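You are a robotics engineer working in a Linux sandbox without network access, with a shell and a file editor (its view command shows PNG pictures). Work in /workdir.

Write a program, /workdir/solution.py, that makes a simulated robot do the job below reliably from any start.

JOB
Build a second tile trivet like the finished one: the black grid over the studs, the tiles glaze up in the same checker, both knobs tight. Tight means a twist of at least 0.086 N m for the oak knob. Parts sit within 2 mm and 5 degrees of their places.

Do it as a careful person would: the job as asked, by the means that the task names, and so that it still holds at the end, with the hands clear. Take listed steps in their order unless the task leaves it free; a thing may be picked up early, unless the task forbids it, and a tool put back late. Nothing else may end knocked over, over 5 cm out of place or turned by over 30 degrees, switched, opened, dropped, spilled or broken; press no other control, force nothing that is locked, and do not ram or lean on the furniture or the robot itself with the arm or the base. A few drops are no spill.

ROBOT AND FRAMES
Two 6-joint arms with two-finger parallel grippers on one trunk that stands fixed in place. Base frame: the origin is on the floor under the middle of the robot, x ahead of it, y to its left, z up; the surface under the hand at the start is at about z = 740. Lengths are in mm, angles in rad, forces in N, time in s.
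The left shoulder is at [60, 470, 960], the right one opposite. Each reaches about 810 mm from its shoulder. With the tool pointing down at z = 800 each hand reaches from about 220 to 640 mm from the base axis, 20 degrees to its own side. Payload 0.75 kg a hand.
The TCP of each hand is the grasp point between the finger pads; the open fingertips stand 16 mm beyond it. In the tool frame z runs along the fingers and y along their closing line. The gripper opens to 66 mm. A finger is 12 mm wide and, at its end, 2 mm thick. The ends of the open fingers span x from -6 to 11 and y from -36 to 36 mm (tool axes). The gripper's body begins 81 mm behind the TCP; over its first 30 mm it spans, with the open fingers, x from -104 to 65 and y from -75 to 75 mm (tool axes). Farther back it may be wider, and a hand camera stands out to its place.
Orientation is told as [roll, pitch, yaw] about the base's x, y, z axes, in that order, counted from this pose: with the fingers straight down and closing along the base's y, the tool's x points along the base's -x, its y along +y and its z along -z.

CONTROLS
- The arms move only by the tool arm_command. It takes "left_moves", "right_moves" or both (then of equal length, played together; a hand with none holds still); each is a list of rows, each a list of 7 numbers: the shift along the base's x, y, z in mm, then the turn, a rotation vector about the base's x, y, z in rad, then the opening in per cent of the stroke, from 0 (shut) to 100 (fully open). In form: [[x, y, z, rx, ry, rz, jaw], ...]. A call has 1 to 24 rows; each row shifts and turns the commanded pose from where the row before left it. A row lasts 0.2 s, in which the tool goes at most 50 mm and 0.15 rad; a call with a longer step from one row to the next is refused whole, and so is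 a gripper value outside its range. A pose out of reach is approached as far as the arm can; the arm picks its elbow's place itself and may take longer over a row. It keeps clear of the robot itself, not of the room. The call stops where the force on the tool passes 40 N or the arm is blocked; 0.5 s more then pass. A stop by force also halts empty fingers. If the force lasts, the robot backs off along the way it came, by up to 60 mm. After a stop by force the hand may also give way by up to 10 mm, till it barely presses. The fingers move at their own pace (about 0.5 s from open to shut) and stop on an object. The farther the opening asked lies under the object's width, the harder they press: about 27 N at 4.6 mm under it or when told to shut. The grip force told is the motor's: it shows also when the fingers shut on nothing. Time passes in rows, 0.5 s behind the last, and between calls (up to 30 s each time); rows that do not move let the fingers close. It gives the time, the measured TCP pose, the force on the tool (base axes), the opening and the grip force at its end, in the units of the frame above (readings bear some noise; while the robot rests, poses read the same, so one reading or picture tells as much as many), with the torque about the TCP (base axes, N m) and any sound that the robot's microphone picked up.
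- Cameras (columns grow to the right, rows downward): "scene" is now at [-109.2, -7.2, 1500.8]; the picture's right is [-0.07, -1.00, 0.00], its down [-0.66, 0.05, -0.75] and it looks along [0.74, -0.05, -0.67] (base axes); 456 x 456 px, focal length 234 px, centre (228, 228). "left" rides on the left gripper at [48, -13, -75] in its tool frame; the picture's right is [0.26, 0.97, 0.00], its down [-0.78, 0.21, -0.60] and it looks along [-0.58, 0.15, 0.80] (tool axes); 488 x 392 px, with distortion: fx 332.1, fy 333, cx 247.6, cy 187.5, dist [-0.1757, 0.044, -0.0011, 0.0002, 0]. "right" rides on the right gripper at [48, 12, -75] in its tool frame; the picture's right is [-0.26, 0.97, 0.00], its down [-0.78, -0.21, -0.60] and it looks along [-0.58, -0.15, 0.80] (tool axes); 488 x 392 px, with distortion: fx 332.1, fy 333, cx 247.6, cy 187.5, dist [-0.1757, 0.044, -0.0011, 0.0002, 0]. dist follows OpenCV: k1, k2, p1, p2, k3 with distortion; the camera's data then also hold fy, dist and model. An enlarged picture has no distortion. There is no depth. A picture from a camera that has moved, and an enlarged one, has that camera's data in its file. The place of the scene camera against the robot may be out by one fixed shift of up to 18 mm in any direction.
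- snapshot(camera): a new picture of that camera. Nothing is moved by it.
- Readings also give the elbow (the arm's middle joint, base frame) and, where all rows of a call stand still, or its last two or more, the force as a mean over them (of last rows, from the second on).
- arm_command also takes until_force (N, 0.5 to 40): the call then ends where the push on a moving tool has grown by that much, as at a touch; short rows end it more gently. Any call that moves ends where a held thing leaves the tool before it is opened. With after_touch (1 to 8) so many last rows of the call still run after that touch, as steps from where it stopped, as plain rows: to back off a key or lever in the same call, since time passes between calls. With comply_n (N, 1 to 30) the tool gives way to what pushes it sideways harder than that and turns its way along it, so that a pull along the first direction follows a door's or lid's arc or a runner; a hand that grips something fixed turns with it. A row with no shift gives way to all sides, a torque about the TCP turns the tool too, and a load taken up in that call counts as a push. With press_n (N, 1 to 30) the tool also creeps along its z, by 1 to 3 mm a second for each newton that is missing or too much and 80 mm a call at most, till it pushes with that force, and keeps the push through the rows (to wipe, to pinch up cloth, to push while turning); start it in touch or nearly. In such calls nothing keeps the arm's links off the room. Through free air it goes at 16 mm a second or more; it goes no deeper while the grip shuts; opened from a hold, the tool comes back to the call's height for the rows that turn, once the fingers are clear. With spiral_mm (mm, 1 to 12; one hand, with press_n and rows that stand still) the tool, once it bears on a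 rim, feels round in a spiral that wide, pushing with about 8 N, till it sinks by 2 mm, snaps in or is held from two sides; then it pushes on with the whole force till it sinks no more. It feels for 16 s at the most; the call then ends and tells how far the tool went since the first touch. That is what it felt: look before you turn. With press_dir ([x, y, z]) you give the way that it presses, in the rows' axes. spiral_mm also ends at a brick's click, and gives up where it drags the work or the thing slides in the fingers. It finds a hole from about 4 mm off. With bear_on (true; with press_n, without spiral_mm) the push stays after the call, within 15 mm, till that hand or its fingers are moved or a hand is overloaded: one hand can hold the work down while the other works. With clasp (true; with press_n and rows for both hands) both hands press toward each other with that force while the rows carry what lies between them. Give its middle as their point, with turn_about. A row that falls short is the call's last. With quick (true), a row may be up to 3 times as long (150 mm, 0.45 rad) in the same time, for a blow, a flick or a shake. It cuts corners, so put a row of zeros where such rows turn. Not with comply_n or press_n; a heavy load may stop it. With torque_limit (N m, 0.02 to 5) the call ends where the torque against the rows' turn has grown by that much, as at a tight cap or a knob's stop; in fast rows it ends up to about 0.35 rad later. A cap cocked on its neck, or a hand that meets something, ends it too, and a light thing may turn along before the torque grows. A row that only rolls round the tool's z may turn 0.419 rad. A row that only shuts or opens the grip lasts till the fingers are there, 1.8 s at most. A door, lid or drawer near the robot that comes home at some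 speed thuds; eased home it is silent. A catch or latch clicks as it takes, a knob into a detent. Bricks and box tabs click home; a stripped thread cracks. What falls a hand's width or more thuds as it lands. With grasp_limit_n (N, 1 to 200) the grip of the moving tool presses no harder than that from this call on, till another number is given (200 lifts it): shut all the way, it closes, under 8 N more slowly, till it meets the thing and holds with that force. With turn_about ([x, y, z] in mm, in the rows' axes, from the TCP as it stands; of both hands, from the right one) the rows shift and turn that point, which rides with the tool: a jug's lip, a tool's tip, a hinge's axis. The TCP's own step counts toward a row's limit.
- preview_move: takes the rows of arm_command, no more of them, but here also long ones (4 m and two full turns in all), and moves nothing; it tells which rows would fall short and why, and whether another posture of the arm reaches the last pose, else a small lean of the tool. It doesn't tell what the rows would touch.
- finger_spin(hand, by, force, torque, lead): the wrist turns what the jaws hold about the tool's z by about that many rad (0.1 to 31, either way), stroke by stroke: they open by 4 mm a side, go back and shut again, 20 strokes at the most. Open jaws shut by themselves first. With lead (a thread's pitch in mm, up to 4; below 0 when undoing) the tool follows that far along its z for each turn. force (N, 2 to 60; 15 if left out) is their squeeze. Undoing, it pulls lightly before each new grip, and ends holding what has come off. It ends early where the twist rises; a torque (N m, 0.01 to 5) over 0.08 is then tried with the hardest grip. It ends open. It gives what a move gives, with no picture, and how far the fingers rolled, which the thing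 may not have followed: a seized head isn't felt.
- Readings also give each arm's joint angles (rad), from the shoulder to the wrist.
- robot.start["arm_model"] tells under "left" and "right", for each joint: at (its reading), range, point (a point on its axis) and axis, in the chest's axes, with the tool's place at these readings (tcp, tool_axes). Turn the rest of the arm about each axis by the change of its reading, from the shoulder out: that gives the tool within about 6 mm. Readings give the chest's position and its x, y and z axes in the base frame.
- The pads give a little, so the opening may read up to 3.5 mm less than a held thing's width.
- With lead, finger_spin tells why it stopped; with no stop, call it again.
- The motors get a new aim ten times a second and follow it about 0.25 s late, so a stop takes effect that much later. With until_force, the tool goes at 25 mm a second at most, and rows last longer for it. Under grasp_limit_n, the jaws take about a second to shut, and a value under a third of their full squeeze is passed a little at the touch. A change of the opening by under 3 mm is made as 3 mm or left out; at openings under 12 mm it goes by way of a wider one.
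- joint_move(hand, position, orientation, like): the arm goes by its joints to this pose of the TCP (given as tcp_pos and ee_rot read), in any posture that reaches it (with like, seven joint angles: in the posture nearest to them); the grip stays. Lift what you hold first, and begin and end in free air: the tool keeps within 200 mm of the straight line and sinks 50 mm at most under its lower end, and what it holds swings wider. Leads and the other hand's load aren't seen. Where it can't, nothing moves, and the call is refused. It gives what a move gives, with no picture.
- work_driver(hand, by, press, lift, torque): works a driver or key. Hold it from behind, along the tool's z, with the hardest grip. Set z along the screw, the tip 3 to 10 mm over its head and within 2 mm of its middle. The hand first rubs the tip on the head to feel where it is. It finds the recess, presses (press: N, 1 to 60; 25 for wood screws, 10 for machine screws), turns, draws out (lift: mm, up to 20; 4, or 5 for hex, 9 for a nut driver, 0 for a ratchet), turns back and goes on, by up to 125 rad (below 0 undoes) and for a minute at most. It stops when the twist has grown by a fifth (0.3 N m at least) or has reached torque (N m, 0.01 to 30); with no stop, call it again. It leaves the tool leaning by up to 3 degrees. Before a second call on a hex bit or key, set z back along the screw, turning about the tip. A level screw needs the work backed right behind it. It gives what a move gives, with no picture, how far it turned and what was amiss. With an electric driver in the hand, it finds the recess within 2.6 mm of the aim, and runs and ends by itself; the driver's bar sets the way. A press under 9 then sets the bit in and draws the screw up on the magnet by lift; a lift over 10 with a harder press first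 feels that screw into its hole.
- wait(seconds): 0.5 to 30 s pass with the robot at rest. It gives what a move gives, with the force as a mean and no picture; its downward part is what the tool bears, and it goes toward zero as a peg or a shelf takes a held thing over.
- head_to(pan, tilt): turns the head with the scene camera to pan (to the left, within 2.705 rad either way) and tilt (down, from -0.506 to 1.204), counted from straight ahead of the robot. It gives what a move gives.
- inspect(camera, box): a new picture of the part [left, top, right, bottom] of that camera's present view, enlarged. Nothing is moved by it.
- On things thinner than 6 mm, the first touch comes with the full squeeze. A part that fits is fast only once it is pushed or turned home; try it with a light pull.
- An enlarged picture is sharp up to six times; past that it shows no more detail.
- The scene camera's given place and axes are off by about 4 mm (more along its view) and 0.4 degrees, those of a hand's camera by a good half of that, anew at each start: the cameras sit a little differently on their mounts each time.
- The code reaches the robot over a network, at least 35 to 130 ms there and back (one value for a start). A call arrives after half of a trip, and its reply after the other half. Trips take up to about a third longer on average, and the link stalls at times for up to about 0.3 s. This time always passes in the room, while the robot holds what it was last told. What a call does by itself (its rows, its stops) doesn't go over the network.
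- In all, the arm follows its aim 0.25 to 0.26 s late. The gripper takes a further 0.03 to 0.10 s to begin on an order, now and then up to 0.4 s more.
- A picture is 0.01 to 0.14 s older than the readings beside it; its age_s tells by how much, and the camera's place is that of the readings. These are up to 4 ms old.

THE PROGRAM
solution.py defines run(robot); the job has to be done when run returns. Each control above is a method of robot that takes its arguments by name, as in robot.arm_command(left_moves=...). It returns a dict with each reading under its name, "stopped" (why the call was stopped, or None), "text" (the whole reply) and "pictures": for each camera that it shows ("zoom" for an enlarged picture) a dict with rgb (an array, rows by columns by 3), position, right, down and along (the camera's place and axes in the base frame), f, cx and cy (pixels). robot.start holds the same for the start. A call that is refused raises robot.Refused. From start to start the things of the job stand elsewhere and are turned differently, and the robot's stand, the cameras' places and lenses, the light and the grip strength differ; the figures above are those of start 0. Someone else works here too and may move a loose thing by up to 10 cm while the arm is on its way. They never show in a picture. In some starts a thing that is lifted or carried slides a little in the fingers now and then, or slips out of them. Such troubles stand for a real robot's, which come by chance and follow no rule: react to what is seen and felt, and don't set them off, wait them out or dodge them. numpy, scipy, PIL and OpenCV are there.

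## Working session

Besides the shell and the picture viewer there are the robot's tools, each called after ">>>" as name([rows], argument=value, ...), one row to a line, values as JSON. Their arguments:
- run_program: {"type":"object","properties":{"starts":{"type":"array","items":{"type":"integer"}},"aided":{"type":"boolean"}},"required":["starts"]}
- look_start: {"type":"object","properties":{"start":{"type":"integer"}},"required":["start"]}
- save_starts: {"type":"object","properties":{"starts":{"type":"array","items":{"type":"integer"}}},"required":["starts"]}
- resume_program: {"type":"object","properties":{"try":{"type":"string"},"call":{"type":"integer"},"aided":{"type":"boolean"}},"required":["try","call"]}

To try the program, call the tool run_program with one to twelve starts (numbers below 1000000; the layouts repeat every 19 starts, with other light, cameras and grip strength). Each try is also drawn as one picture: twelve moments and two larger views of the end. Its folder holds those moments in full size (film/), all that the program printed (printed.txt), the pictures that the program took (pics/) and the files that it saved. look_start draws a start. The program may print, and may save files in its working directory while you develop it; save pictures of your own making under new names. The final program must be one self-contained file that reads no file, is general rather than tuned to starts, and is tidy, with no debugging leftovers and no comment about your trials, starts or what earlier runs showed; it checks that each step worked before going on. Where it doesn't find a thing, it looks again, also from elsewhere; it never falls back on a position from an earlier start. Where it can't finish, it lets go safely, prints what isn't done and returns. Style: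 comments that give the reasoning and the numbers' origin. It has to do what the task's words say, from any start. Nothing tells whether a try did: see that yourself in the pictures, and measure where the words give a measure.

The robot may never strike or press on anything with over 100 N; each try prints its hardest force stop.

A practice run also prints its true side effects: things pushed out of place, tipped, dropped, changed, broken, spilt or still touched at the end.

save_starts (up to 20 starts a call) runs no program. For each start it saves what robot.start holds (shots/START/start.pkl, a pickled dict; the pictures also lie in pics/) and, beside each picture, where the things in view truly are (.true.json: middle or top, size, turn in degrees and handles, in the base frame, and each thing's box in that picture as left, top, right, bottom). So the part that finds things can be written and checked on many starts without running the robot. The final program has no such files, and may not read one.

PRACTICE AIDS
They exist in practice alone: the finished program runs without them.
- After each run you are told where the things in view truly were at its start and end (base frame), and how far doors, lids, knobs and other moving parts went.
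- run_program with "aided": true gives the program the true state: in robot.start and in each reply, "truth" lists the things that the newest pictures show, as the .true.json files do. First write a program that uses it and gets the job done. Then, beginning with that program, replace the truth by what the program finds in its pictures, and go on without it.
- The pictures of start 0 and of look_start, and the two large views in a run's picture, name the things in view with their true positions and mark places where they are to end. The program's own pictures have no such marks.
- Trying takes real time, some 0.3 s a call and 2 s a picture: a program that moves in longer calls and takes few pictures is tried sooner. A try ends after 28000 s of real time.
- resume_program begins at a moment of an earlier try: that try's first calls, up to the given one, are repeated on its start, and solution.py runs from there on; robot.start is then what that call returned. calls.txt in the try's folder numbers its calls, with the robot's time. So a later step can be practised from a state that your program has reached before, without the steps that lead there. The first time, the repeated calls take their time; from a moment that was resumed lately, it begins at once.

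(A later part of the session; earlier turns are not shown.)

```bash
cd /workdir; cat dev/g_grasp.py dev/f_survey.py
```

```text
# ---------------------------------------------------------------- choosing a grasp
# A hold is the tool's pose in the frame of the part that it grips.

Plan = namedtuple('Plan', 'cost arm part hold goal')
TILTS = np.array([0.0, -0.17, 0.17, -0.34, 0.34, -0.5, 0.5])
WIDTHS = {PLINTH_SHAPE: TAB, GRID_SHAPE: PITCH - POCKET, KNOB_SHAPE: 2 * HEAD_RADIUS,
          **{shape: TILE for shape in TILE_SHAPES.values()}}


def hold_at(point, tilt):
    """Fingertips at the point, closing along y and leaning toward +x, with the camera on the -x side."""
    return pose(point, rot(-LEFT * tilt) @ FINGERS_DOWN) @ pose(-FINGERTIP)


# The tips, 9.8 mm wide, have to stay over the grid (5.7 mm) when the tile sits in its pocket: a tip
# that gets in beside the tile jams there. So their lower corners grip 6.9 mm up the tile.
TILE_HOLDS = [hold_at((0, 0, 6.9 + 4.9 * abs(np.sin(tilt))), tilt) for tilt in TILTS]
# The grid is pinched by a bar of its middle pocket, on the line of its holes, so that it hangs in balance.
GRID_HOLDS = [spun(QUARTER) @ hold_at((0, side * PITCH / 2, -2), tilt) for side in (-1, 1) for tilt in TILTS]
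TAB_HOLDS = [spun(turn) @ hold_at((side * 106, 0, 7), tilt) for turn in (0, np.pi) for side in (-1, 1) for tilt in TILTS]
# To be turned, a knob has to lie on the tool's axis. The pads meet the head's rim 5 mm from their ends;
# further up they would wedge under it.
SPINNING_HOLD = pose((0, 0, 27), FINGERS_DOWN)
KNOB_HOLDS = [hold_at((0, 0, 18), tilt) @ pose(UP * 6) for tilt in TILTS]
# A fallen tile or knob is taken across its middle or its head, from any side.
TILE_TURNS = [hold_at(UP * TILE_TOP / 2, tilt) for tilt in np.radians(np.arange(-180, 180, 5))]
KNOB_TURNS = [hold_at(UP * 22, tilt) @ pose(UP * 5) for tilt in np.radians(np.arange(-180, 180, 5))]
GRIPPER_BODY = [(x, y, -81) for x in (-104, -62, -20, 22, 65) for y in (-75, -38, 0, 38, 75)]


def look_alikes(part):
    """The poses that differ from a part's only by its symmetry. Among a knob's is one with its y level."""
    T, count = part.pose, 4 if part.shape in TILE_SHAPES.values() else 2
    if part.shape is KNOB_SHAPE:
        T, count = T @ spun(bearing(T[2, :2]) * (tilt_of(T) > 0.1)), 12
    return [T @ spun(2 * np.pi * k / count) for k in range(count)]


def opening_for(shape):
    """7 mm of room for each finger."""
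    return min(OPEN, WIDTHS[shape] + 14)


@lru_cache(None)
def gripper_points(opening):
    """Points on the gripper's body, and on the fingers from this opening till they have all but shut on the part."""
    return np.vstack([finger_section(width, side, back) for width in (opening, opening - 10) for side in (-1, 1)
                      for back in (0, 8, 16, 30)] + [GRIPPER_BODY])


def cheapest(options, cost):
    return min(((cost(option), option) for option in options), key=lambda entry: entry[0], default=(np.inf, None))


def effort(arm, T, opening, obstacles=()):
    """What it costs to come down to the tool pose T: awkward joints, a slanted view, things in the way."""
    body, wrist = apply(T, GRIPPER_BODY), apply(T, -WRIST * UP)
    # The robot's own deck reaches to x = 180 at z = 825, by preview_move. A wall stands beyond y = -650,
    # and the wrist, 100 mm thick, must not lean out toward it.
    floor = np.where(body[:, 0] < 190, 830, TABLE + BOARD + 6)
    if T[2, 2] > -0.5 or (body[:, 2] < floor).any() or abs(wrist[1]) > max(560, abs(T[1, 3]) + 20):
        return np.inf
    cost = arm.strain(T, raised(T, 70))
    if cost == np.inf:
        return cost
    # The tool's x falls when the camera's side goes down, which gives a flat view of the work.
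    cost += 1.5 * (1 - T[2, 2] ** 2) + 0.8 * max(0.0, -T[2, 0]) + 3 * max(0.0, abs(T[2, 1]) - 0.3)
    for other in obstacles:
        cost += 4 * ramp(other.shape.gap(apply(inv(other.pose) @ T, gripper_points(opening))), 4, -4)
    # A grasp that has failed is tried in another way: 20 mm or 0.4 rad from it.
    cost += sum(2 for miss in arm.misses if norm(T[:3, 3] - miss[:3, 3]) < 20 and norm(twist_between(T, miss)[3:]) < 0.4)
    # Low over the table there are boards and cloths.
    return cost + 3 * ramp(body[:, 2].min() - TABLE, 40, 15) + 2 * ramp(abs(body[:, 1]).max(), 620, 660)


def effort_to_take(arm, part, hold, obstacles):
    """The cost of taking a part by a hold, and which of the part's look-alike poses goes with it."""
    near = [other for other in obstacles if 12 < norm(other.pose[:3, 3] - part.pose[:3, 3]) < 250]
    now = arm.pose
    return cheapest(look_alikes(part), lambda T: effort(arm, T @ hold, opening_for(part.shape), near)
                    + 0.05 * norm(twist_between(now, T @ hold)[3:]))


def dipped(arm, seat, shift, height, dip=0.13):
    """A tile over its seat, shifted toward one corner and dipped by it; that dip lowers it by 5.2 mm.

    Pressing down makes the soft arm skid away from its shoulder, so it is the corner that lies that way.
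    """
    corner = np.copysign((1, 1, 0), -apply(inv(seat), arm.pivots[1]))
    return seat @ pose(shift * corner + UP * height, rot(np.cross(UP, corner) * dip))


def plan_carry(arms, parts, holds, goal, obstacles):
    """The best way for one arm to take one of the parts to the goal; None if there is none."""
    best, shape = Plan(8.0, *[None] * 4), parts[0].shape

    def effort_to_put(T):
        dip = arm.strain(dipped(arm, T, 3, 8) @ hold) if shape in TILE_SHAPES.values() else 0.0
        return effort(arm, T @ hold, WIDTHS[shape]) + 0.5 * dip

    for arm in arms:
        for hold in holds:
            put, end = cheapest(look_alikes(Sighting(shape, goal, 1)), effort_to_put)
            for part in parts:
                if put < best.cost:
                    take, start = effort_to_take(arm, part, hold, obstacles)
                    if put + take < best.cost:
                        best = Plan(put + take, arm, part._replace(pose=start), hold, end)
    return best if best.arm else None


def resting(shape, spot, height, axes):
    """The pose in which a part with these axes just touches a surface, with its middle over the spot."""
    return pose(np.r_[spot - (axes @ centre_of(shape))[:2], height - (np.vstack(shape.corners) @ axes[2]).min()], axes)


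def resting_places(arm, shape, ground):
    """Poses on the table or a board for a fallen part, each with a toll for the turning that is still left there.

    Any part tips the last 0.1 rad by itself, and a tile falls flat from 0.7 rad.
    """
    def next_grasp(T):
        return min(8, *(effort(arm, T @ spun(turn) @ hold_at(centre_of(shape), tilt), OPEN)
                        for turn in (0, np.pi) for tilt in (-1.0, 1.0)))

    # The hand leans best some 380 mm from the shoulder, with room round it, and away from the wall.
    score = (400 + np.minimum(ground.clear, 70) - 0.3 * abs(norm(PLAN - arm.pivots[1, :2]) - 380)
             - 0.1 * abs(PLAN[..., 1]) - 100 * ramp(abs(PLAN[..., 1]), 420, 600))
    tolls = [(0, 0.1), (5, QUARTER + 0.1), (16, np.pi)] + ([] if shape is KNOB_SHAPE else [(1, 0.7)])
    places = [(toll, resting(shape, PLAN[cell], ground.height[cell], axes))
              for cell in peaks(score * (ground.level > 40), 0, 80)[:3]
              for toll, tilt in tolls for side in (-1, 1) for axes in tipped(side * tilt, 8)]
    return [(toll + (next_grasp(T) if abs(T[2, 2]) < 0.5 else 0), T) for toll, T in places]


def crowding(T, ground):
    """The cost of a gripper's body low over other things, which are taken to be up to 35 mm high."""
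    body = apply(T, GRIPPER_BODY)
    return 3 * (ramp(body[:, 2] - TABLE, 50, 20) * ramp(look_up(ground.clear, body), 25, 0)).max()


def effort_to_leave(arm, hold, places, ground):
    """The cost of the best of these places for a part in this hold, and that place."""
    return cheapest(places, lambda place: place[0] + effort(arm, place[1] @ hold, OPEN) + crowding(place[1] @ hold, ground))


def plan_turn(arms, part, ground, obstacles):
    """The best way to set a fallen part down on a free spot, a quarter turn nearer to upright if that can be done.

    The hand takes it leaning one way and leaves it leaning the other.
    """
    best = Plan(30.0, *[None] * 4)
    holds = KNOB_TURNS if part.shape is KNOB_SHAPE else TILE_HOLDS if upright(part) else TILE_TURNS
    for arm in arms:
        places = resting_places(arm, part.shape, ground)
        for hold in holds:
            take, start = effort_to_take(arm, part, hold, obstacles)
            if take < best.cost:
                take += crowding(start @ hold, ground)
                put, place = effort_to_leave(arm, hold, [place for place in places if take + place[0] < best.cost], ground)
                if take + put < best.cost:
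                    best = Plan(take + put, arm, part._replace(pose=start), hold, place[1])
    return best if best.arm else None


# ---------------------------------------------------------------- the table, seen from the head

CELL = 2.0      # mm, of the plan views; they span all that the arms reach and the finished trivet
PLAN = np.stack(np.meshgrid(np.arange(170, 940, CELL), np.arange(-720, 660, CELL), indexing='ij'), -1)
Ground = namedtuple('Ground', 'height level clear')     # plans: the surface's height; how far it is level, and free of things


def ramp(value, low, high):
    return np.clip((value - low) / (high - low), 0, 1).astype(np.float32)


def plate_gap(T, points):
    """How far points lie outside the outline of a plinth or grid at T, seen from above."""
    local = abs((points[..., :2] - T[:2, 3]) @ rot(UP * yaw_of(T))[:2, :2])
    return np.minimum((local - BODY / 2).max(-1), (local - (LENGTH / 2, TAB / 2)).max(-1))


def pocket_pose(T, pocket):
    return T @ pose((PITCH * pocket[0], PITCH * pocket[1], 0))


def look_up(image, points):
    """A plan view's values under these points."""
    return sample(image, ((points[:, :2] - PLAN[0, 0]) / CELL)[None, :, ::-1])[0]


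def peaks(score, least, apart):
    """The cells of the plan that beat all others within so many mm, the best first."""
    left, found = np.where(score > least, score, 0), []
    while left.max() > 0 and len(found) < 40:
        found.append(np.unravel_index(left.argmax(), left.shape))
        left[norm(PLAN - PLAN[found[-1]]) < apart] = 0
    return found


def distinct(sightings):
    """The best first, and without second finds of one part."""
    kept = []
    for seen in sorted(sightings, key=lambda seen: -seen.support):
        if all(norm(middle_of(seen) - middle_of(other)) > 22 for other in kept):
            kept.append(seen)
    return kept


def patch(radius):
    """The points of a square of cells round the origin."""
    steps = np.arange(-radius, radius + 1, CELL)
    return np.stack(np.meshgrid(steps, steps, indexing='ij'), -1)


def stands_out(image, inside, outside):
    kernel = inside / inside.sum() - outside / outside.sum()
    return cv2.filter2D(image, -1, kernel.astype(np.float32))


class Colours:
    """A picture's colours, as logarithms against the grey of the table, which is seen at the given spots.

    On that scale green less blue is 1.05 for the plinth, 0.85 for a knob, 0.5 for a tile's bare
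    underside and 0.35 for a board; green less red is 0.4 for a green tile; the grid's brightness
    is -1.8, and a cream tile differs from the table by 0.1 at the most.
    """

    def __init__(self, view, camera, spots):
        self.view, self.camera = view, camera
        pixels = self.pixels(np.pad(spots, ((0, 0), (0, 1)), constant_values=TABLE))[None, ::5]
        table = sample(view.log, pixels)[sample(view.free, pixels, cv2.INTER_NEAREST) > 0]
        table = table if len(table) else view.log.reshape(-1, 3)
        self.log = view.log - np.median(table[table[:, 2] >= np.percentile(table[:, 2], 55)], 0)
        self.orange, self.green = self.log @ np.float32(ORANGE), self.log @ np.float32(GREEN)
        self.bright = self.log[..., 1].copy()

    def pixels(self, points):
        return self.view.pixels(apply(inv(self.camera.pose), points))

    def kinds(self, points, slack=0.0):
        """Which of a table of points show each material. Slack allows for sheen and for light from the wood nearby."""
        orange, green, bright = (sample(image, self.pixels(points)) for image in (self.orange, self.green, self.bright))
        return {'green': (green > 0.15 - slack) & (bright > -1.3 - 2 * slack) & (orange > -0.15 - slack),
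                'cream': (abs(orange) < 0.22 + slack) & (abs(green) < 0.12 + slack / 2) & (bright > -0.5 - 4 * slack),
                'clay': (abs(orange - 0.5) < 0.15 + slack) & (green < -0.1), 'oak': orange > 0.65}

    def colour_at(self, T, height, radius=10):
        """The material that fills a square so high over the pose T; None if it is mixed."""
        kinds = self.kinds(apply(T @ pose(UP * height), np.pad(patch(radius), ((0, 0), (0, 0), (0, 1)))))
        return next((kind for kind, mask in kinds.items() if mask.mean() > 0.82), None)


def glazed(tile, pictures, others):
    """Give a tile that was found by its outline the glaze and the upper side that explain its faces best.

    Pockets and corners of boards have such outlines too, so the support falls by what stays unexplained or hidden.
    """
    steps = np.linspace(-0.4, 0.4, 5)
    block = np.stack(np.meshgrid(steps, steps, steps), -1).reshape(-1, 3)
    options = [(shape, colour, side) for colour, shape in TILE_SHAPES.items() for side in (1, -1)]
    explained, shown, whole = np.zeros(len(options)), 1e-6, 0.0
    for picture in pictures:
        eye = picture.camera.position
        ray = unit(apply(inv(tile.pose), eye) - centre_of(tile.shape))
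        normals = np.sign(ray) * np.eye(3)      # of the three faces that show
        local = (block * (1 - abs(normals[:, None])) + normals[:, None] / 2) * (TILE, TILE, TILE_TOP)
        points = apply(tile.pose, local + centre_of(tile.shape))
        weights = (abs(ray) * (TILE_TOP, TILE_TOP, TILE))[:, None] * np.ones(len(block))
        whole += weights.sum()
        for other in others:
            into = inv(other.pose)
            weights *= ~other.shape.hides(apply(into, points.reshape(-1, 3)), apply(into, eye)).reshape(3, -1)
        kinds = picture.kinds(points, 0.1)
        explained += [(weights[:2] * kinds[colour][:2]).sum() + weights[2] @ kinds[colour if side * ray[2] > 0 else 'clay'][2]
                      for _, colour, side in options]
        shown += weights.sum()
    shape, _, side = options[explained.argmax()]
    doubt = max(0.0, 0.75 - explained.max() / shown) + max(0.0, 0.7 - shown / whole)
    return Sighting(shape, facing(tile, side * tile.pose[:3, 2]).pose, tile.support - doubt)


def plausible(part, others):
    """Cut the support of a pose that sinks into the table or the other things, or hangs in the air."""
    corners = apply(part.pose, np.vstack(part.shape.corners))
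    points = ((corners + corners[:, None]) / 2).reshape(-1, 3)
    height = points[:, 2].min() - TABLE
    # A part may lie on the grid as well as in its pockets, so the grid counts as a tolerance only.
    gap = min(other.shape.gap(apply(inv(other.pose), points)) for other in others if other.shape.tint != BLACK)
    sunk, hanging = -min(height + 3, gap) - 3, min(height - BOARD, gap - GRID_TOP) - 3
    return part._replace(support=part.support - 0.05 * max(0.0, sunk, hanging))


class Survey(Colours):
    """What one wide, sharp picture of the head camera shows."""

    def __init__(self, view, camera):
        super().__init__(view, camera, PLAN[(abs(PLAN - (510, 0)) < (190, 500)).all(-1)])
        orange, green, bright = (self.plan(cv2.GaussianBlur(image, (0, 0), 1.5), 0)
                                 for image in (self.orange, self.green, self.bright))
        self.bare = (abs(orange) < 0.18) & (abs(green) < 0.12) & (bright > -0.7)
        self.board = (abs(orange - 0.4) < 0.22) & (abs(green + 0.15) < 0.15) & (bright > -0.7)
        # The table begins where most of the strip ahead of the robot has its colour for 20 mm on end.
        share = (self.bare & (bright > -0.2))[:, abs(PLAN[0, :, 1]) < 300].mean(1)
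        self.edge = PLAN[np.argmax(np.minimum.reduce([share[k:k - 10] for k in range(10)]) > 0.5), 0, 0]

    def plan(self, image, height, shift=np.eye(4)):
        """The image as seen from above, true for what lies so high over the table."""
        return sample(image, self.pixels(apply(shift, np.dstack([PLAN, np.full(PLAN.shape[:2], TABLE + height)]))))

    def table_near(self, point):
        return PLAN[self.bare & (PLAN[..., 0] > self.edge + 10) & (norm(PLAN - point[:2]) < 180)]

    def plates(self, likeness, height, pockets, least):
        """Rough poses at which the outline of a plinth or grid fits a colour, the best first."""
        image, points, yaws = self.plan(likeness, height), patch(150), np.radians(np.arange(0, 180, 4))
        scores = []
        for yaw in yaws:
            local = points @ rot(UP * yaw)[:2, :2]
            gap = plate_gap(np.eye(4), local)
            hole = pockets & (abs(wrap(local, PITCH)).max(-1) < POCKET / 2) & (abs(local).max(-1) < BODY / 2)
            scores.append(stands_out(image, (gap < 0) & ~hole, hole | (abs(gap - 12) < 8)))
        return [flat_pose(*PLAN[cell], TABLE, yaws[np.argmax([score[cell] for score in scores])])
                for cell in peaks(np.max(scores, 0), least, 150)]

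    def plinths(self):
        return self.plates(ramp(self.orange, 0.5, 0.75), PLINTH_TOP / 2, False, 0.55)

    def grids(self):
        return self.plates(ramp(self.bright, -0.9, -1.4), RAILS + GRID_TOP / 2, True, 0.35)

    def candidates(self, score, least, taken):
        """The peaks of a score that lie on the table and off the plates in taken (pose, margin)."""
        score[PLAN[..., 0] < self.edge] = 0
        for T, margin in taken:
            score[plate_gap(T, PLAN) < margin] = 0
        return [PLAN[cell] for cell in peaks(score, least, 28)]

    def tiles(self, taken):
        # Cream is a little brighter or a little yellower than the bare table round it.
        smooth = cv2.GaussianBlur(self.log, (0, 0), 1.5)
        warm, bare = self.plan(smooth @ np.float32([1.0, 0.0, -0.6]), 18), self.bare.astype(np.float32)
        table = self.plan(smooth @ np.float32([1.0, 0.0, -0.6]), 0)
        warm -= cv2.GaussianBlur(table * bare, (0, 0), 25) / (cv2.GaussianBlur(bare, (0, 0), 25) + 0.01)
        orange, green = (self.plan(smooth @ np.float32(tint), 18) for tint in (ORANGE, GREEN))
        likeness = {'green': ramp(green, 0.1, 0.25),
                    'cream': (0.5 + 0.5 * ramp(warm, 0.01, 0.04)) * ramp(orange, 0.25, 0.18) * ramp(abs(green), 0.15, 0.08)}
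        distance, found, least = norm(patch(44)), [], {'green': 0.5, 'cream': 0.68}
        for colour, image in likeness.items():
            score = stands_out(image, distance < 17, abs(distance - 36) < 7)
            for spot in self.candidates(score, 0.3, taken):
                if self.colour_at(flat_pose(*spot, TABLE, 0), 18) == colour:
                    seen = best_stance(self.view, self.camera.pose, TILE_SHAPES[colour], TILE_STANCES[:2], [np.r_[spot, TABLE + 14]])
                    if (seen.support > least[colour] and upright(seen) and 2 < middle_of(seen)[2] - TABLE < 32
                            and self.colour_at(seen.pose, TILE_TOP, 16) == colour):
                        found.append(seen)
        return distinct(found)

    def oak(self, height, least, taken):
        """Points so high over the table at which a patch of oak shows that has a knob's size."""
        distance = norm(patch(40))
        score = stands_out(self.plan(ramp(self.orange, 0.5, 0.75), height), distance < 15, abs(distance - 33) < 6)
        return [np.r_[spot, TABLE + height] for spot in self.candidates(score, least, taken)]

    def knobs(self, taken):
        found = [best_stance(self.view, self.camera.pose, KNOB_SHAPE, KNOB_STANCES, [point])
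                 for point in self.oak(21, 0.55, taken)]
        return distinct(seen for seen in found if seen.support > 0.6)

    def changes(self, before, shift, known):
        """Points at which a part has come to lie, or has gone, since an earlier survey; but for the known parts.

        The shift takes the trivet back to where it stood then.
        """
        unexplained = np.ones(self.bright.shape, np.float32)
        for part in known:
            corners = self.pixels(apply(part.pose, np.vstack(part.shape.corners)))
            cv2.fillConvexPoly(unexplained, cv2.convexHull(corners.round().astype(np.int32)), 0)
        steps = [difference(self.plan(self.log, 25) - before.plan(before.log, 25, T)) for T in (np.eye(4), shift)]
        # Grain and soft shadows stay under 0.15; a thing that has been nudged leaves only thin lines.
        changed = ramp(np.minimum(*steps), 0.1, 0.25) * self.plan(cv2.erode(unexplained, np.ones((5, 5))), 25)
        score = cv2.GaussianBlur(cv2.morphologyEx(changed, cv2.MORPH_OPEN, np.ones((4, 4))), (0, 0), 6)
        score *= score == cv2.dilate(score, np.ones((9, 9)))
        return [np.r_[spot, TABLE + 25] for spot in self.candidates(score, 0.2, [])]

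    def along_ray(self, point, heights):
        """The head tells depth poorly: what it sees at a point may lie at these heights over the table as well."""
        ray = point - self.camera.position
        return [point + ray * (TABLE + height - point[2]) / ray[2] for height in heights]

    def lines_up(self, point, parts):
        """Whether what the head sees at a point is one of these parts."""
        return any(norm(self.along_ray(point, [middle[2] - TABLE])[0] - middle) < 20 for middle in map(middle_of, parts))

    def room(self, surface, plinth, parts):
        """For each cell, how far a surface goes on round it (below 0 off it). The plinth counts as part of it."""
        free, eye = surface | (PLAN[..., 0] < self.edge + 6), self.camera.position
        for height in np.linspace(0, PLINTH_TOP + TILE_TOP, 5):      # the plinth hides some table behind it
            free |= plate_gap(plinth, PLAN + (eye[:2] - PLAN) * height / (eye[2] - TABLE)) < 5
        free = cv2.morphologyEx(free.astype(np.uint8), cv2.MORPH_CLOSE, np.ones((4, 4), np.uint8))
        for part in parts:
            free[norm(PLAN - middle_of(part)[:2]) < 0.65 * part.shape.narrowest] = 0
        gaps = [cv2.distanceTransform(side, cv2.DIST_L2, 5) * CELL for side in (free, 1 - free)]
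        return np.float32(np.minimum(gaps[0] - gaps[1], PLAN[..., 0] - self.edge + 4))

    def ground(self, plinth, rack, parts):
        """Where a part could be set down. Rails of the board's colour run under the grid's first pose, the rack."""
        rails = (abs(abs((PLAN - rack[:2, 3]) @ rack[:2, 0]) - RAIL_X) < 15) & (plate_gap(rack, PLAN) < 25)
        table, board, either = (np.float32(np.minimum(self.room(surface & ~rails, plinth, parts), plate_gap(plinth, PLAN)))
                                for surface in (self.bare, self.board, self.bare | self.board))
        return Ground(TABLE + BOARD * (board > table), np.maximum(table, board), either)


def joined(pieces):
    """Pictures side by side, each brought to the exposure of the one before."""
    whole = pieces[0].astype(np.float32)
    for piece in pieces[1:]:
        gain = np.median((whole[:, -3:].mean(1) + 1) / (piece[:, :3].mean(1) + 1), 0)
        whole = np.hstack([whole, piece * gain.astype(np.float32)])
    return whole


class Head:
    """The scene camera. It is aimed once, so that its errors stay the same."""

    def __init__(self, robot, belief):
        self.robot = robot
        robot.head_to(pan=0.0, tilt=0.95)       # puts the near half of the table mid-picture
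        self.wide = View(robot.snapshot(camera='scene')['pictures']['scene'])
        self.camera = Body(belief, self.wide.told, [10.0] * 3 + [0.007] * 3)

    def look(self, points, focal):
        """A picture that holds these points, pieced together from enlarged ones of this focal length."""
        size = len(self.wide.colour)
        side = max(int(size * self.wide.focal[0] / focal), size // 6)
        pixels = np.clip(self.wide.pixels(apply(inv(self.camera.pose), points)), 0, size)
        counts = np.clip(np.ceil(np.ptp(pixels, axis=0) / side), 1, size // side).astype(int)
        left, top = np.clip((pixels.min(0) + pixels.max(0) - counts * side) / 2, 0, size - counts * side)
        pieces = [[self.robot.inspect(camera='scene', box=[u, v, u + side, v + side])['pictures']['zoom']
                   for u in range(int(left), int(left) + counts[0] * side, side)]
                  for v in range(int(top), int(top) + counts[1] * side, side)]
        rows = [joined([piece['rgb'] for piece in row]).swapaxes(0, 1) for row in pieces]
        return View(dict(pieces[0][0], rgb=joined(rows).swapaxes(0, 1)))

    def survey(self):
        corners = [(*PLAN[i, j], TABLE) for i in (0, -1) for j in (0, -1)]
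        return Survey(self.look(corners, 900), self.camera)
```

```bash
cd /workdir; cat dev/e_arm.py; cat dev/x_inject.py
```

```text
# ---------------------------------------------------------------- an arm

JOINTS = [0, 1, 3, 4, 5, 6]     # the readings list a seventh joint that never moves
OPEN, WRIST = 66.0, 200.0       # the jaws' stroke; from the wrist's middle to the TCP
# Friction lets each motor's aim move by about so much (rad) to either side before its joint follows.
PLAY = np.array([2.5, 11.0, 7.0, 1.5, 1.5, 1.5]) / 1000
# Mid-way through that play, the aim lies about so far from the joint, which the arm's weight pulls down.
SAG = np.array([0.0, -15.0, -6.0, 0.0, 0.0, 0.0]) / 1000
# The share of a joint's error (rad) that changes with the posture.
PASSING = np.array([1.5, 2.5, 2.5, 3.0, 3.0, 3.0]) / 1000


class Trouble(Exception):
    """A step did not work."""


class Arm:
    """One arm with its gripper and camera. Poses are true ones, as far as the filter knows them."""

    def __init__(self, robot, belief, side):
        self.robot, self.belief, self.side = robot, belief, side
        model, chest = robot.start['arm_model'][side], np.array(robot.start['chest position'])
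        self.zero, self.limits = np.array(model['at'])[JOINTS], np.array(model['range'])[JOINTS]
        self.pivots, self.axes = np.array(model['point'])[JOINTS] + chest, unit(np.array(model['axis'])[JOINTS])
        self.home = pose(model['tcp'] + chest, square_up(np.array(model['tool_axes']).T))
        self.sense = np.sign(self.axes[5] @ self.home[:3, 2])       # the two arms mirror each other
        self.steady, self.passing = np.zeros(6), np.zeros(6)
        self.span = belief.add(self, np.r_[[0.03] * 6, PASSING])
        self.joints = self.zero
        # The elbow is kept 0.4 rad short of straight, and the wrist bent, away from the singular postures.
        self.usable = self.limits + (0.1, -0.1)
        self.usable[1, 1] += 0.06
        self.usable[2, 0], self.usable[4, 0] = 0.6, 0.25
        self.read(robot.start)
        self.aim, self.heading = self.joints.copy(), np.zeros(6)
        self.sag = SAG
        self.jaw, self.misses = OPEN, []        # the opening asked for, and the tool's poses at grasps that failed
        self.mount = inv(self.reading) @ View(robot.start['pictures'][side]).told
        self.camera = Body(belief, self.mount, [2.0] * 3 + [0.003] * 3, self)

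    # ---- kinematics

    def forward(self, joints):
        """The tool's pose, and its twist for a turn of each joint."""
        T, axes, pivots = np.eye(4), [], []
        for axis, pivot, turn in zip(self.axes, self.pivots, rot(self.axes * (joints - self.zero)[:, None])):
            axes.append(T[:3, :3] @ axis)
            pivots.append(apply(T, pivot))
            T = T @ pose(pivot - turn @ pivot, turn)
        T = T @ self.home
        return T, np.hstack([np.cross(axes, T[:3, 3] - pivots), axes]).T

    def inverse(self, T, near):
        """The joints next to near that bring the tool to T; None where there are none."""
        joints = np.array(near, float)
        for _ in range(40):
            at, slope = self.forward(joints)
            step = np.linalg.lstsq(slope, twist_between(at, T), rcond=1e-7)[0]
            joints += step * min(1.0, 0.4 / max(abs(step).max(), 1e-12))
            if abs(step).max() < 1e-5:
                return joints if norm(twist_between(at, T)) < 0.1 else None
        return None

    def posture(self, T):
        """The readings at which the tool truly stands at T, elbow up; None where it can't."""
        wrist = apply(T, -WRIST * UP) - self.pivots[1]
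        if norm(wrist) > 600:
            return None
        seed = self.zero.copy()
        seed[0] += self.axes[0, 2] * wrap(bearing(wrist) - bearing(self.pivots[4] - self.pivots[1]))
        at, slope = self.forward(seed)
        seed[5] += slope[5, 5] * wrap(bearing(T[:3, 1]) - bearing(at[:3, 1]))
        joints = self.inverse(T, seed)
        if joints is None:
            return None
        joints = wrap(joints - self.offsets)
        return joints if self.margins(joints).min() > 0 else None

    def margins(self, joints):
        return np.minimum(joints - self.usable[:, 0], self.usable[:, 1] - joints)

    def strain(self, *poses):
        """How awkward the worst of these poses is: near 0 with room to spare, 1 at a limit."""
        worst = 0.0
        for T in poses:
            joints = self.posture(T)
            if joints is None:
                return np.inf
            worst = max(worst, np.exp(-self.margins(joints) / 0.15).sum())
        return worst

    def stood_back(self, T, distance):
        """T shifted toward the camera's side, so that the camera looks at T's place slantwise; less far if need be."""
        back = unit(T[:3, 0] * (1, 1, 0))
        options = [nudged(T, np.r_[back * distance * share, 0, 0, 0]) for share in (1.0, 0.7, 0.4)]
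        return next((T for T in options if self.strain(T) < 0.8), T)

    # ---- as a frame in the filter

    @property
    def offsets(self):
        return self.steady + self.passing

    @property
    def pose(self):
        return self.forward(self.joints + self.offsets)[0]

    @property
    def position(self):
        return self.pose[:3, 3]

    def correct(self, errors):
        self.steady, self.passing = self.steady + errors[:6], self.passing + errors[6:]

    def motion(self):
        T, slope = self.forward(self.joints + self.offsets)
        slope[:3] += skew(T[:3, 3]) @ slope[3:]
        motion = np.zeros((6, len(self.belief.cov)))
        motion[:, self.span] = np.hstack([slope, slope])
        return motion

    # ---- readings and pictures

    def read(self, reply):
        side = self.side
        self.width, self.force = reply[side + '_width'], np.array(reply[side + '_ft_force'])
        self.moment = np.array(reply[side + '_moment'])
        axes = Rotation.from_euler('xyz', reply[side + '_ee_rot']).as_matrix() @ FINGERS_DOWN
        self.take_reading(pose(reply[side + '_tcp_pos'], axes), np.array(reply[side + '_joint angles'])[JOINTS])

    def take_reading(self, T, rough):
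        # The pose is told more finely than the joints are.
        joints = self.inverse(T, rough)
        joints = rough if joints is None else joints
        way = norm(joints - self.joints)
        keep = np.exp(-way / 0.8 - 0.04 * min(1.0, way / 0.003))
        self.passing *= keep
        self.belief.blur(slice(self.span.start + 6, self.span.stop), PASSING * np.sqrt(1 - keep ** 2), keep)
        self.reading, self.joints = T, joints

    def look(self, calibrate=False):
        """A new picture, less what the fingers cover. To calibrate, the fingers place the camera first."""
        view = View(self.robot.snapshot(camera=self.side)['pictures'][self.side])
        self.take_reading(view.told @ inv(self.mount), self.joints)
        if calibrate:
            T, slope = self.belief.relation(self.camera, self)
            fitted, cov, support = match(view, fingers_shape(self.width), T, slope @ self.belief.cov @ slope.T, [])
            if support > 0.6:
                self.belief.measure(self.camera, self, fitted, cov)
        for side in (-1, 1):
            finger = [finger_section(self.width, side, back) for back in (0, 15, 30, 45, 55, 62)]
            knuckle = [(x, side * (self.width / 2 + y), z) for x in (-25, 0, 27) for y in (4, 20, 45)
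                       for z in (-30, -50)]
            for corners in (np.vstack(finger), knuckle):
                view.cover(apply(inv(self.camera.local), corners), 4)
        return view

    # ---- moving

    def send(self, twists, **options):
        """One call of the arm. Gives why it stopped, if it did."""
        rows = [[*map(float, twist), 100 * self.jaw / OPEN] for twist in twists]
        reply = self.robot.arm_command(**{self.side + '_moves': rows}, **options)
        self.read(reply)
        stopped = reply['stopped'] or ('it is too near the robot itself' if "robot's body" in reply['text'] else None)
        if stopped or 'press_n' in options:       # then the robot has set the motors' aim by itself
            self.aim, self.heading = self.joints + self.sag, np.zeros(6)
        return stopped

    def steer(self, aims, **options):
        """Take the motors' aim through these postures, a row each. Gives why it stopped, if it did."""
        poses = [self.forward(aim)[0] for aim in [self.aim, *aims]]
        rows = [twist_between(a, b) for a, b in zip(poses, poses[1:])]
        self.aim = aims[-1]
        stops = (self.send(rows[first:first + 24], **options) for first in range(0, len(rows), 24))
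        return next(filter(None, stops), None)

    def follow(self, way):
        """Run through postures. The aim leads each joint by its play, whichever way it turns."""
        aims, last = [], self.joints
        for joints in way:
            turning = abs(joints - last) > (0.0015 if len(way) == 1 else 0.0003)
            self.heading = np.where(turning, np.sign(joints - last), self.heading)
            lead = self.sag + self.heading * PLAY
            if not aims:
                aims.append(np.where(turning, last + lead, self.aim))
            aims.append(np.where(turning, joints + lead, aims[-1]))
            last = np.where(turning, joints, last)
        stopped = self.steer(aims)
        if stopped:
            raise Trouble(f'the {self.side} arm stopped: {stopped}')

    def way_through(self, poses, pace):
        """Postures along straight lines through these poses, so many mm (or 1/300 rad) a row."""
        way, start, joints = [], self.pose, self.joints + self.offsets
        for T in poses:
            twist = twist_between(start, T)
            count = int(max(norm(twist[:3]), 300 * norm(twist[3:])) / pace) + 1
            for k in range(count):
                joints = self.inverse(nudged(start, twist * (k + 1) / count), joints)
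                if joints is None or self.margins(joints - self.offsets).min() < -0.25:
                    raise Trouble(f'the {self.side} arm does not reach')
                way.append(joints - self.offsets)
            start = T
        return way

    def push(self, poses, pace):
        """Go through poses that may lie inside things: the soft joints then press with 1.4 N a mm."""
        self.follow(self.way_through(poses, pace))

    def arrive(self, way):
        """Follow a way through free air, and learn from the miss how far the joints sag here."""
        moved = abs(way[-1] - self.joints) > 0.0015
        self.follow(way)
        self.sag = np.clip(self.sag + 0.6 * moved * (way[-1] - self.joints), -0.05, 0.05)

    def move(self, T, pace=25.0):
        self.arrive(self.way_through([T], pace))

    def settle(self, T, within, lever=40.0, tries=6):
        """Move to T again and again, till points so far from the fingers are within so many mm."""
        for attempt in range(tries + 1):
            miss = twist_between(self.pose @ pose(FINGERTIP), T @ pose(FINGERTIP))
            if max(norm(miss[:2]) + lever * abs(miss[5]), abs(miss[2]) / 1.5) < within:
                return True
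            if attempt < tries:
                self.move(T, 12.0)
                if self.force[2] > 20:      # friction alone shows as 8 N at the most
                    raise Trouble('the hand has come down on something')
        return False

    def travel(self, T, height):
        """Rise till the TCP is at this height, swing over by the joints, and end at T or right above it."""
        here, goal = self.pose, raised(T, max(0.0, height - T[2, 3]))
        start, end = raised(here, max(0.0, height - here[2, 3])), self.posture(goal)
        if end is None:
            raise Trouble(f'the {self.side} arm does not reach')
        way = self.way_through([start], 20.0)
        first = way[-1]
        sweep = self.forward(first)[1] @ (end - first)
        count = int(max(norm(sweep[:3]) / 22, norm(goal[:3, 3] - start[:3, 3]) / 22, abs(end - first).sum() / 0.11)) + 1
        for share in np.arange(1, count + 1) / count:
            joints = first + share * (end - first) + self.offsets
            at = self.forward(joints)[0]
            level = self.inverse(raised(at, (1 - share) * start[2, 3] + share * goal[2, 3] - at[2, 3]), joints)
            way.append((joints if level is None else level) - self.offsets)
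        self.arrive(way)

    @property
    def wrist(self):
        """How far the last joint is turned, counted about the tool's z."""
        return self.sense * self.joints[5]

    def roll(self, angle, **options):
        """Turn the last joint alone, by 0.145 rad a row at the most. Gives why it stopped, if it did."""
        turn = np.r_[np.zeros(5), self.sense * angle]
        return self.steer(np.linspace(self.aim, self.aim + turn, int(abs(angle) / 0.145) + 2)[1:], **options)

    def twist(self):
        """The torque of the last joint (N m), as a mean of a few readings."""
        readings = []
        for _ in range(3):
            self.read(self.robot.wait(seconds=0.5))
            readings.append(-self.moment @ self.reading[:3, 2])
        return np.mean(readings)

    def grip(self, opening):
        self.jaw = opening
        self.send([np.zeros(6)])

    def relax(self):
        """Take back whatever push the motors' aim still holds."""
        self.heading = np.zeros(6)
        self.steer(np.linspace(self.aim, self.joints + self.sag, 3)[1:])

    def park(self):
        """Go up, and then to the arm's own side, out of the head camera's way."""
        spot = pose((300, np.sign(self.pivots[0, 1]) * 450, 1100), FINGERS_DOWN)
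        if self.reading[2, 3] < TABLE + 150:
            self.send([np.r_[UP * 25, 0, 0, 0]] * int((TABLE + 175 - self.reading[2, 3]) / 25))
        if norm(self.reading[:3, 3] - spot[:3, 3]) > 30:
            like = np.zeros(7)
            like[JOINTS] = self.posture(spot)
            self.read(self.robot.joint_move(hand=self.side, position=spot[:3, 3].tolist(),
                                            orientation=[0.0, 0.0, 0.0], like=like.tolist()))
            self.aim, self.heading, self.sag = self.inverse(spot, self.joints), np.zeros(6), SAG



LOG['most'] = 1500; LOG['cpu'] = 900
_carry = Job.carry
def carry(s, plate, place, height):
    rng = LOG.setdefault('rng', np.random.default_rng(int(abs(s.robot.start['left_tcp_pos'][0]) * 10) + SEED))
    knob = s.held.part.shape is KNOB_SHAPE; kind = 'k' if knob else 't'
    if LOG.setdefault(kind, 0) < (2 if knob else 3) and rng.random() < (0.6 if knob else 0.35):
        LOG[kind] += 1; arm = s.held.arm
        T = s.tool_for(raised(plate.pose @ place, height)); u = rng.uniform(0.35, 1.0)
        a, b = arm.posture(raised(arm.pose, max(0, T[2, 3] - arm.position[2]))), arm.posture(T)
        if a is not None and b is not None:
            M = arm.forward(a + u * (b - a) + arm.offsets)[0]; M = raised(M, T[2, 3] - M[2, 3])
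            if arm.posture(M) is not None:
                arm.travel(M, M[2, 3])
                if rng.random() < 0.6:
                    for sg in rng.permutation([-1, 1]):
                        T2 = raised(M, 6) @ pose(axes=rot(LEFT * sg * rng.uniform(0.2, 0.6)))
                        if T2[2, 2] < -0.7 and arm.strain(T2) < 2: arm.move(T2); break
                say('INJECT', name(s.held.part.shape), show(s.held.part.pose))
                arm.grip(arm.width + 16); arm.move(raised(arm.pose, 25)); arm.grip(0)
                raise Trouble('injected drop')
    return _carry(s, plate, place, height)
Job.carry = carry
SEED = 1
```

```bash
cd /workdir; cat dev/z_log.py; cat rp.py; cat sm.py; cat lib.py
```

```text
# ================= development harness
import time, traceback, functools, pickle
np.set_printoptions(suppress=True, linewidth=200, precision=2)
LOG = dict(depth=0, clock=0, calls=0, n=0, view=None, im=None, truth=None)
LINES = []; DUMP = []; T0 = time.process_time()
def say(*a): LINES.append(f"{LOG['calls']:4d} {LOG['clock']:5.0f} " + '  ' * LOG['depth'] + ' '.join(str(x) for x in a))
def show(T): return f"{T[:3,3].round(1)} yaw{np.degrees(yaw_of(T)):.1f} tilt{np.degrees(tilt_of(T)):.1f}"
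def name(s): return {PLINTH_SHAPE:'plinth',GRID_SHAPE:'grid',KNOB_SHAPE:'knob',STUD_SHAPE:'stud',TILE_SHAPES['green']:'green',TILE_SHAPES['cream']:'cream'}.get(s,'grid')
class Spy:
    def __init__(s, robot):
        s.r = robot; s.Refused = robot.Refused; s.start = dict(robot.start); LOG['truth'] = s.start.get('truth')
        if 'arm_model' not in s.start or s.start['clock'] > 0.5:
            s.start = dict(robot.wait(seconds=2)); s.start['arm_model'] = MODEL; LOG['resumed'] = True
            s.start['pictures'] = {h: robot.snapshot(camera=h)['pictures'][h] for h in ('left', 'right')}
    def __getattr__(s, n):
        def f(**k):
            if LOG['calls'] > LOG.get('most', 1000) or time.process_time() - T0 > LOG.get('cpu', 500): say('CAPPED'); raise SystemExit
            r = getattr(s.r, n)(**k); LOG['calls'] += 1; LOG['clock'] = r.get('clock', LOG['clock'])
            if r.get('truth'): LOG['truth'] = r['truth']
            t = [l for l in r['text'].split('\n') if l and not l.startswith(('left_', 'right_', 'chest', 'head', 'clock', 'stops so', 'left joints', 'right joints', 'picture', 'truth'))]
            if t and n not in ('snapshot', 'inspect', 'head_to'): say('>>', n, ' | '.join(t)[:300])
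            return r
        return f
def flush():
    if LOG['im'] is not None: cv2.imwrite(f"d{LOG['n']:04d}.jpg", LOG['im'], [cv2.IMWRITE_JPEG_QUALITY, 85])
    LOG['im'] = LOG['view'] = None
def paint(view, shape, T, others, ok):
    if LOG['view'] is not view:
        flush(); LOG['view'] = view; LOG['n'] = LOG['calls']; LOG['im'] = view.colour.clip(0, 255).astype(np.uint8)[..., ::-1].copy()
    o = Outline(view, shape, T, others)
    if len(o.pixels):
        for u, f in zip(o.pixels, sample(view.free, o.pixels[:, None], cv2.INTER_NEAREST)[:, 0]):
            if f: cv2.circle(LOG['im'], (int(u[0] * 16), int(u[1] * 16)), 10, (255, 0, 255) if ok else (0, 0, 255), -1, cv2.LINE_AA, 4)
def wrap_method(cls, n, before=None, after=None):
    f = getattr(cls, n)
    def g(s, *a, **k):
        if before: say(n, before(s, *a, **k))
        LOG['depth'] += bool(before)
        try: r = f(s, *a, **k)
        finally: LOG['depth'] -= bool(before)
        if after: say(n + ':', after(s, r, *a, **k))
        return r
    setattr(cls, n, g)
_vi = View.__init__
def vi(s, p): _vi(s, p); s.raw = p
View.__init__ = vi
def keep(v):
    if not hasattr(v, 'kept'): v.kept = dict({k: x for k, x in v.raw.items() if k != 'rgb'}, png=cv2.imencode('.png', np.clip(v.raw['rgb'], 0, 255).astype(np.uint8), [cv2.IMWRITE_PNG_COMPRESSION, 1])[1])
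    return v.kept
_see = Body.see
def see(s, view, camera, others=(), needed=0.55):
    if view.lens is not None:
        T, sl = s.belief.relation(camera, s); DUMP.append(dict(pic=keep(view), kind='held' if isinstance(s.parent, Arm) else 'see', n=LOG['calls'], free=np.packbits(view.free), eye=camera.pose, shape=name(s.shape), T=T, spread=sl @ s.belief.cov @ sl.T, others=[(name(o.shape), o.pose) for o in others if o is not s]))
    T0 = inv(camera.pose) @ s.pose; ok = _see(s, view, camera, others, needed); T = inv(camera.pose) @ s.pose; d = twist_between(T0, T)
    paint(view, s.shape, T, [(o.shape, inv(camera.pose) @ o.pose) for o in others if o is not s], ok)
    say(f"see {name(s.shape)} {s.support:.2f} d{norm(d[:3]):.1f}/{np.degrees(norm(d[3:])):.1f}", show(s.pose) if not isinstance(s.parent, Arm) else 'held ' + show(inv(s.local)))
    return ok
Body.see = see
_bs = best_stance
def best_stance(view, eye, shape, stances, middles, others=(), *a, **k):
    r = _bs(view, eye, shape, stances, middles, others, *a, **k)
    if view.lens is not None: DUMP.append(dict(pic=keep(view), kind='stance', n=LOG['calls'], free=np.packbits(view.free), eye=eye, shape=name(shape), middles=middles, others=[(name(o.shape), o.pose) for o in others], out=r.pose))
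    paint(view, shape, inv(eye) @ r.pose, [(o.shape, inv(eye) @ o.pose) for o in others], r.support > .6)
    if view.lens is not None: say(f"stance {name(r.shape)} {r.support:.2f} off{(middle_of(r)-np.mean(middles,0)).round()}", show(r.pose), true_near(middle_of(r), 'knob' if shape is KNOB_SHAPE else ' tile') or '')
    return r
def miss(a, T):
    m = twist_between(T @ pose(FINGERTIP), a.pose @ pose(FINGERTIP)); return f"miss{m[:3].round(1)} {np.degrees(m[3:]).round(1)} F{a.force.round(0)}"
wrap_method(Arm, 'settle', None, lambda s, r, T, *a, **k: f"{r} " + miss(s, T))
wrap_method(Arm, 'push', None, lambda s, r, P, *a: miss(s, P[-1]))
wrap_method(Arm, 'travel', None, lambda s, r, T, h: f"{s.side} " + miss(s, raised(T, max(0, h - T[2, 3]))))
wrap_method(Arm, 'grip', None, lambda s, r, o: f"{o:.0f} -> {s.width}")
wrap_method(Job, 'take_stock', lambda s: '', lambda s, r: f"edge {s.survey.edge} on {s.grid_on} filled {len(s.filled)} loose " + ' '.join(f"{name(p.shape)[0]}{p.pose[:3,3].round().astype(int)}{p.support:.2f}" for p in s.loose))
wrap_method(Job, 'grab', lambda s, arm, body, hold: f"{arm.side} {name(body.shape)} tilt{np.degrees(np.arcsin(-(body.pose@hold)[2,0])):.0f} q{arm.joints}")
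wrap_method(Job, 'release', lambda s, *a, **k: 'at ' + show(s.held.part.pose))
for _n in ('drag', 'lay_grid', 'set_tile', 'screw_knob', 'set_aside', 'put_on', 'set_down', 'slide_in', 'thread_grid', 'swing_grid', 'thread_knob', 'tighten', 'mend_grip'):
    wrap_method(Job, _n, lambda s, *a: (f"cost {a[0].cost:.1f} to " + show(a[0].goal[-1]) if isinstance(a[0], Plan) else str(a[0])[:12]) if a else '')
_fp = Job.find_plates
def fp(s, survey):
    if LOG.pop('resumed', 0):
        P = survey.plinths()[:1]; G = [g for g in survey.grids() if g[0, 3] < 560 and abs(g[1, 3]) < 190]
        if G and (not P or norm(G[0][:2, 3] - P[0][:2, 3]) < 25):
            s.rack = next((flat_pose(*t['centre'], np.radians(t['yaw'])) for t in LOG['truth'] or [] if t['name'] == 'grid board'), G[0]); s.read_model(survey, survey.grids()); s.plinth.put(G[0], lying(6, .05)); s.grid.put(raised(G[0], PLINTH_TOP), lying(.4, .003, .1, .001), s.plinth)
            s.set_filled({p for p in POCKETS if survey.colour_at(s.seat(p), TILE_TOP, 6) == s.pattern[p]})
            if 'REF' in globals():
                d = pickle.load(open(REF, 'rb'))[0]; r = Survey(View(dict(d['pic'], rgb=cv2.imdecode(d['pic']['png'], 1))), s.head.camera); tk = [(s.model, 45), (d['plinth'], 10)]
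                P = inv(d['eye']) @ d['plinth']
                if d['plinth'][:3, 0] @ s.plinth.pose[:3, 0] < 0: P = P @ spun(np.pi)
                s.before = Stock(r, P, r.tiles(tk) + r.knobs(tk)); s.piece.put(s.plinth.pose, [1] * 6)
    _fp(s, survey)
Job.find_plates = fp
def truth(*names):
    say('TRUE', ' | '.join(f"{t['name'][-6:]} {t['centre']} y{t['yaw']} t{t['tilt']}" + str({k: v for k, v in t.items() if k not in ('name', 'centre', 'yaw', 'tilt', 'size', 'box', 'foot_top_z')} or '') for t in LOG['truth'] or [] if any(n in t['name'] for n in names)))
wrap_method(Arm, 'roll', None, lambda s, r, a, *_, **k: f"{a:.2f} {bool(r)} lag {s.sense*(s.aim[5]-s.joints[5]):.3f} M{s.moment[2]} w{s.width} at{s.position.round(1)}")
wrap_method(Arm, 'twist', None, lambda s, r: f'{r:.3f} last {-s.moment @ s.reading[:3, 2]:.3f} tilt {180-np.degrees(tilt_of(s.pose)):.1f}')
wrap_method(Job, 'slide_in', None, lambda s, r, seat: f"{r} {(inv(s.grid.pose @ seat) @ s.piece.pose)[:3, 3]}")
wrap_method(Job, 'thread_knob', None, lambda s, r, seat, sh: f"{r} {(inv(s.plinth.pose @ seat) @ s.piece.pose)[:3, 3]}")
wrap_method(Job, 'thread_grid', None, lambda s, r, seat: f"{r} {show(inv(s.plinth.pose @ seat) @ s.grid.pose)}")
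def true_near(p, word):
    c = [t for t in LOG['truth'] or [] if word in t['name'] and 'board' not in t['name']]
    t = min(c, key=lambda t: norm(np.array(t['centre']) - p), default=None)
    return t and f"TRUE z{t['centre'][2]:.0f} t{t['tilt']}"
_tp = try_pose
def try_pose(view, eye, shape, T, sigmas, others=()):
    LOG['tp'] = r = _tp(view, eye, shape, T, sigmas, others)
    if shape is KNOB_SHAPE and sigmas[0] == 1.5:
        paint(view, shape, inv(eye) @ r.pose, [], True); say(f'knob check {r.support:.2f}', (inv(T) @ r.pose)[:3, 3], true_near(T[:3, 3], 'knob') or '')
    return r
_ct = Job.check_tile
def ct(s, view, camera, pocket):
    out = _ct(s, view, camera, pocket); seat = s.seat(pocket); r = LOG['tp']; l = inv(seat) @ r.pose
    paint(view, r.shape, inv(camera.pose) @ r.pose, [(o.shape, inv(camera.pose) @ o.pose) for o in s.around(seat)], out[0])
    say('check', 'head' if view.lens is None else 'hand', pocket, out[0], f"{r.support:.2f} xy{norm(l[:2,3]):.1f} z{l[2,3]:.1f} t{np.degrees(tilt_of(l)):.1f} y{np.degrees(yaw_of(l)):.1f}", true_near(seat[:3, 3], ' tile') or '')
    return out
Job.check_tile = ct
_pt = plan_turn
def plan_turn(*a):
    t = time.process_time(); p = _pt(*a)
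    if p: say(f'turn cost {p.cost:.1f} {p.arm.side} lean {np.degrees(np.arcsin(-(p.part.pose@p.hold)[2,0])):.0f}>{np.degrees(np.arcsin(-(p.goal@p.hold)[2,0])):.0f}', show(p.part.pose), '->', show(p.goal), f'{time.process_time()-t:.0f}s')
    return p
wrap_method(Job, 'gather', lambda s, sh, n: n, lambda s, r, *a: ' '.join(f"{name(p.shape)[0]}{middle_of(p).round().astype(int)}t{np.degrees(tilt_of(p.pose)):.0f}" for p in r))
_Trouble = Trouble.__init__
Trouble.__init__ = lambda s, m: (say('TROUBLE', m), _Trouble(s, m))[1]
_work = Job.work
def work(s):
    try: return _work(s)
    except Trouble: raise
    except Exception: say('EXC', traceback.format_exc()[-600:]); raise
Job.work = work
_run = run
def run(robot):
    t = time.process_time()
    try: _run(Spy(robot))
    except SystemExit: pass
    except Exception: say('EXC', traceback.format_exc()[-500:])
    pickle.dump(DUMP, open('dump.pkl', 'wb')); flush(); say('cpu', round(time.process_time() - t)); open('log.txt', 'w').write('\n'.join(LINES) + '\n')
    print('\n'.join(l[:110] for l in LINES if 'EXC' in l or 'cpu' in l or 'CAPPED' in l)[-700:])
from lib import *
import json,os,re
SH={'plinth':PLINTH_SHAPE,'grid':GRID_SHAPE,'knob':KNOB_SHAPE,'stud':STUD_SHAPE,**TILE_SHAPES}
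def load(run):
    D=pickle.load(open(run+'/dump.pkl','rb'))
    calls=[int(l.split()[0]) for l in open(run+'/calls.txt') if 'snapshot' in l]
    pics=sorted((p for p in glob.glob(run+'/pics/*.png') if 'zoom' not in p and not os.path.basename(p).startswith('000')),key=lambda p:int(os.path.basename(p).split('_')[0]))
    M=dict(zip(calls,pics))
    for d in D: d['file']=M.get(d['n'],'pic' in d); d['run']=run
    return D
def view_of(d):
    if 'pic' in d: j=dict(d['pic'],rgb=cv2.imdecode(d['pic']['png'],1))
    else: j=json.load(open(d['file'][:-4]+'.json')); j['rgb']=cv2.imread(d['file'])[...,::-1]
    v=View(j); v.free=np.unpackbits(d['free'])[:v.free.size].reshape(v.free.shape); return v
def others_of(d): return [(SH[n],inv(d['eye'])@T) for n,T in d['others']]
import sys,glob,re
for r in sys.argv[1:]:
  for d in sorted(glob.glob(f'runs/{r}_*'),key=lambda d:int(d.split('start')[-1])):
    try: L=open(d+'/log.txt').read().split('\n')
    except Exception as e: print(d,'no log'); continue
    print('==',d,L[-2].strip(), 'grid tries',sum('thread_grid:' in l for l in L),'knob tries',sum('thread_knob:' in l for l in L),'tiles',sum('set_tile' in l for l in L), 'stock',sum('take_stock:' in l for l in L))
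    for l in L:
        if 'TROUBLE' in l or 'EXC' in l or ('>>' in l and 'torque' not in l and 'joint_move' not in l): print('   ',re.sub(r'\s+',' ',l)[:150])
import glob,pickle,sys,time
for f in sorted(glob.glob('/workdir/dev/[a-h]_*.py')): exec(compile(open(f).read(),f,'exec'))
np.set_printoptions(suppress=True,linewidth=200,precision=2)
def canvas(view,sc=1): return cv2.resize(view.colour.clip(0,255).astype(np.uint8),None,fx=sc,fy=sc,interpolation=cv2.INTER_CUBIC)[...,::-1].copy()
def draw(im,view,shape,T,others=(),sc=1,col=(255,0,255)):
    o=Outline(view,shape,T,others)
    if not len(o.pixels): return
    fr=sample(view.free,o.pixels[:,None],cv2.INTER_NEAREST)[:,0]
    for u,f in zip((o.pixels+.5)*sc-.5,fr):
        if f: cv2.circle(im,(int(u[0]*16),int(u[1]*16)),12,col,-1,cv2.LINE_AA,4)
def tile_images(ims,cols):
    H=max(i.shape[0] for i in ims);W=max(i.shape[1] for i in ims)
    ims=[cv2.copyMakeBorder(i,0,H-i.shape[0],0,W-i.shape[1],0) for i in ims]
    while len(ims)%cols: ims.append(ims[0]*0)
    return np.vstack([np.hstack(ims[i:i+cols]) for i in range(0,len(ims),cols)])
SETS=sorted(glob.glob('/workdir/runs/008_start*'),key=lambda s:int(s.split('start')[1]))
```

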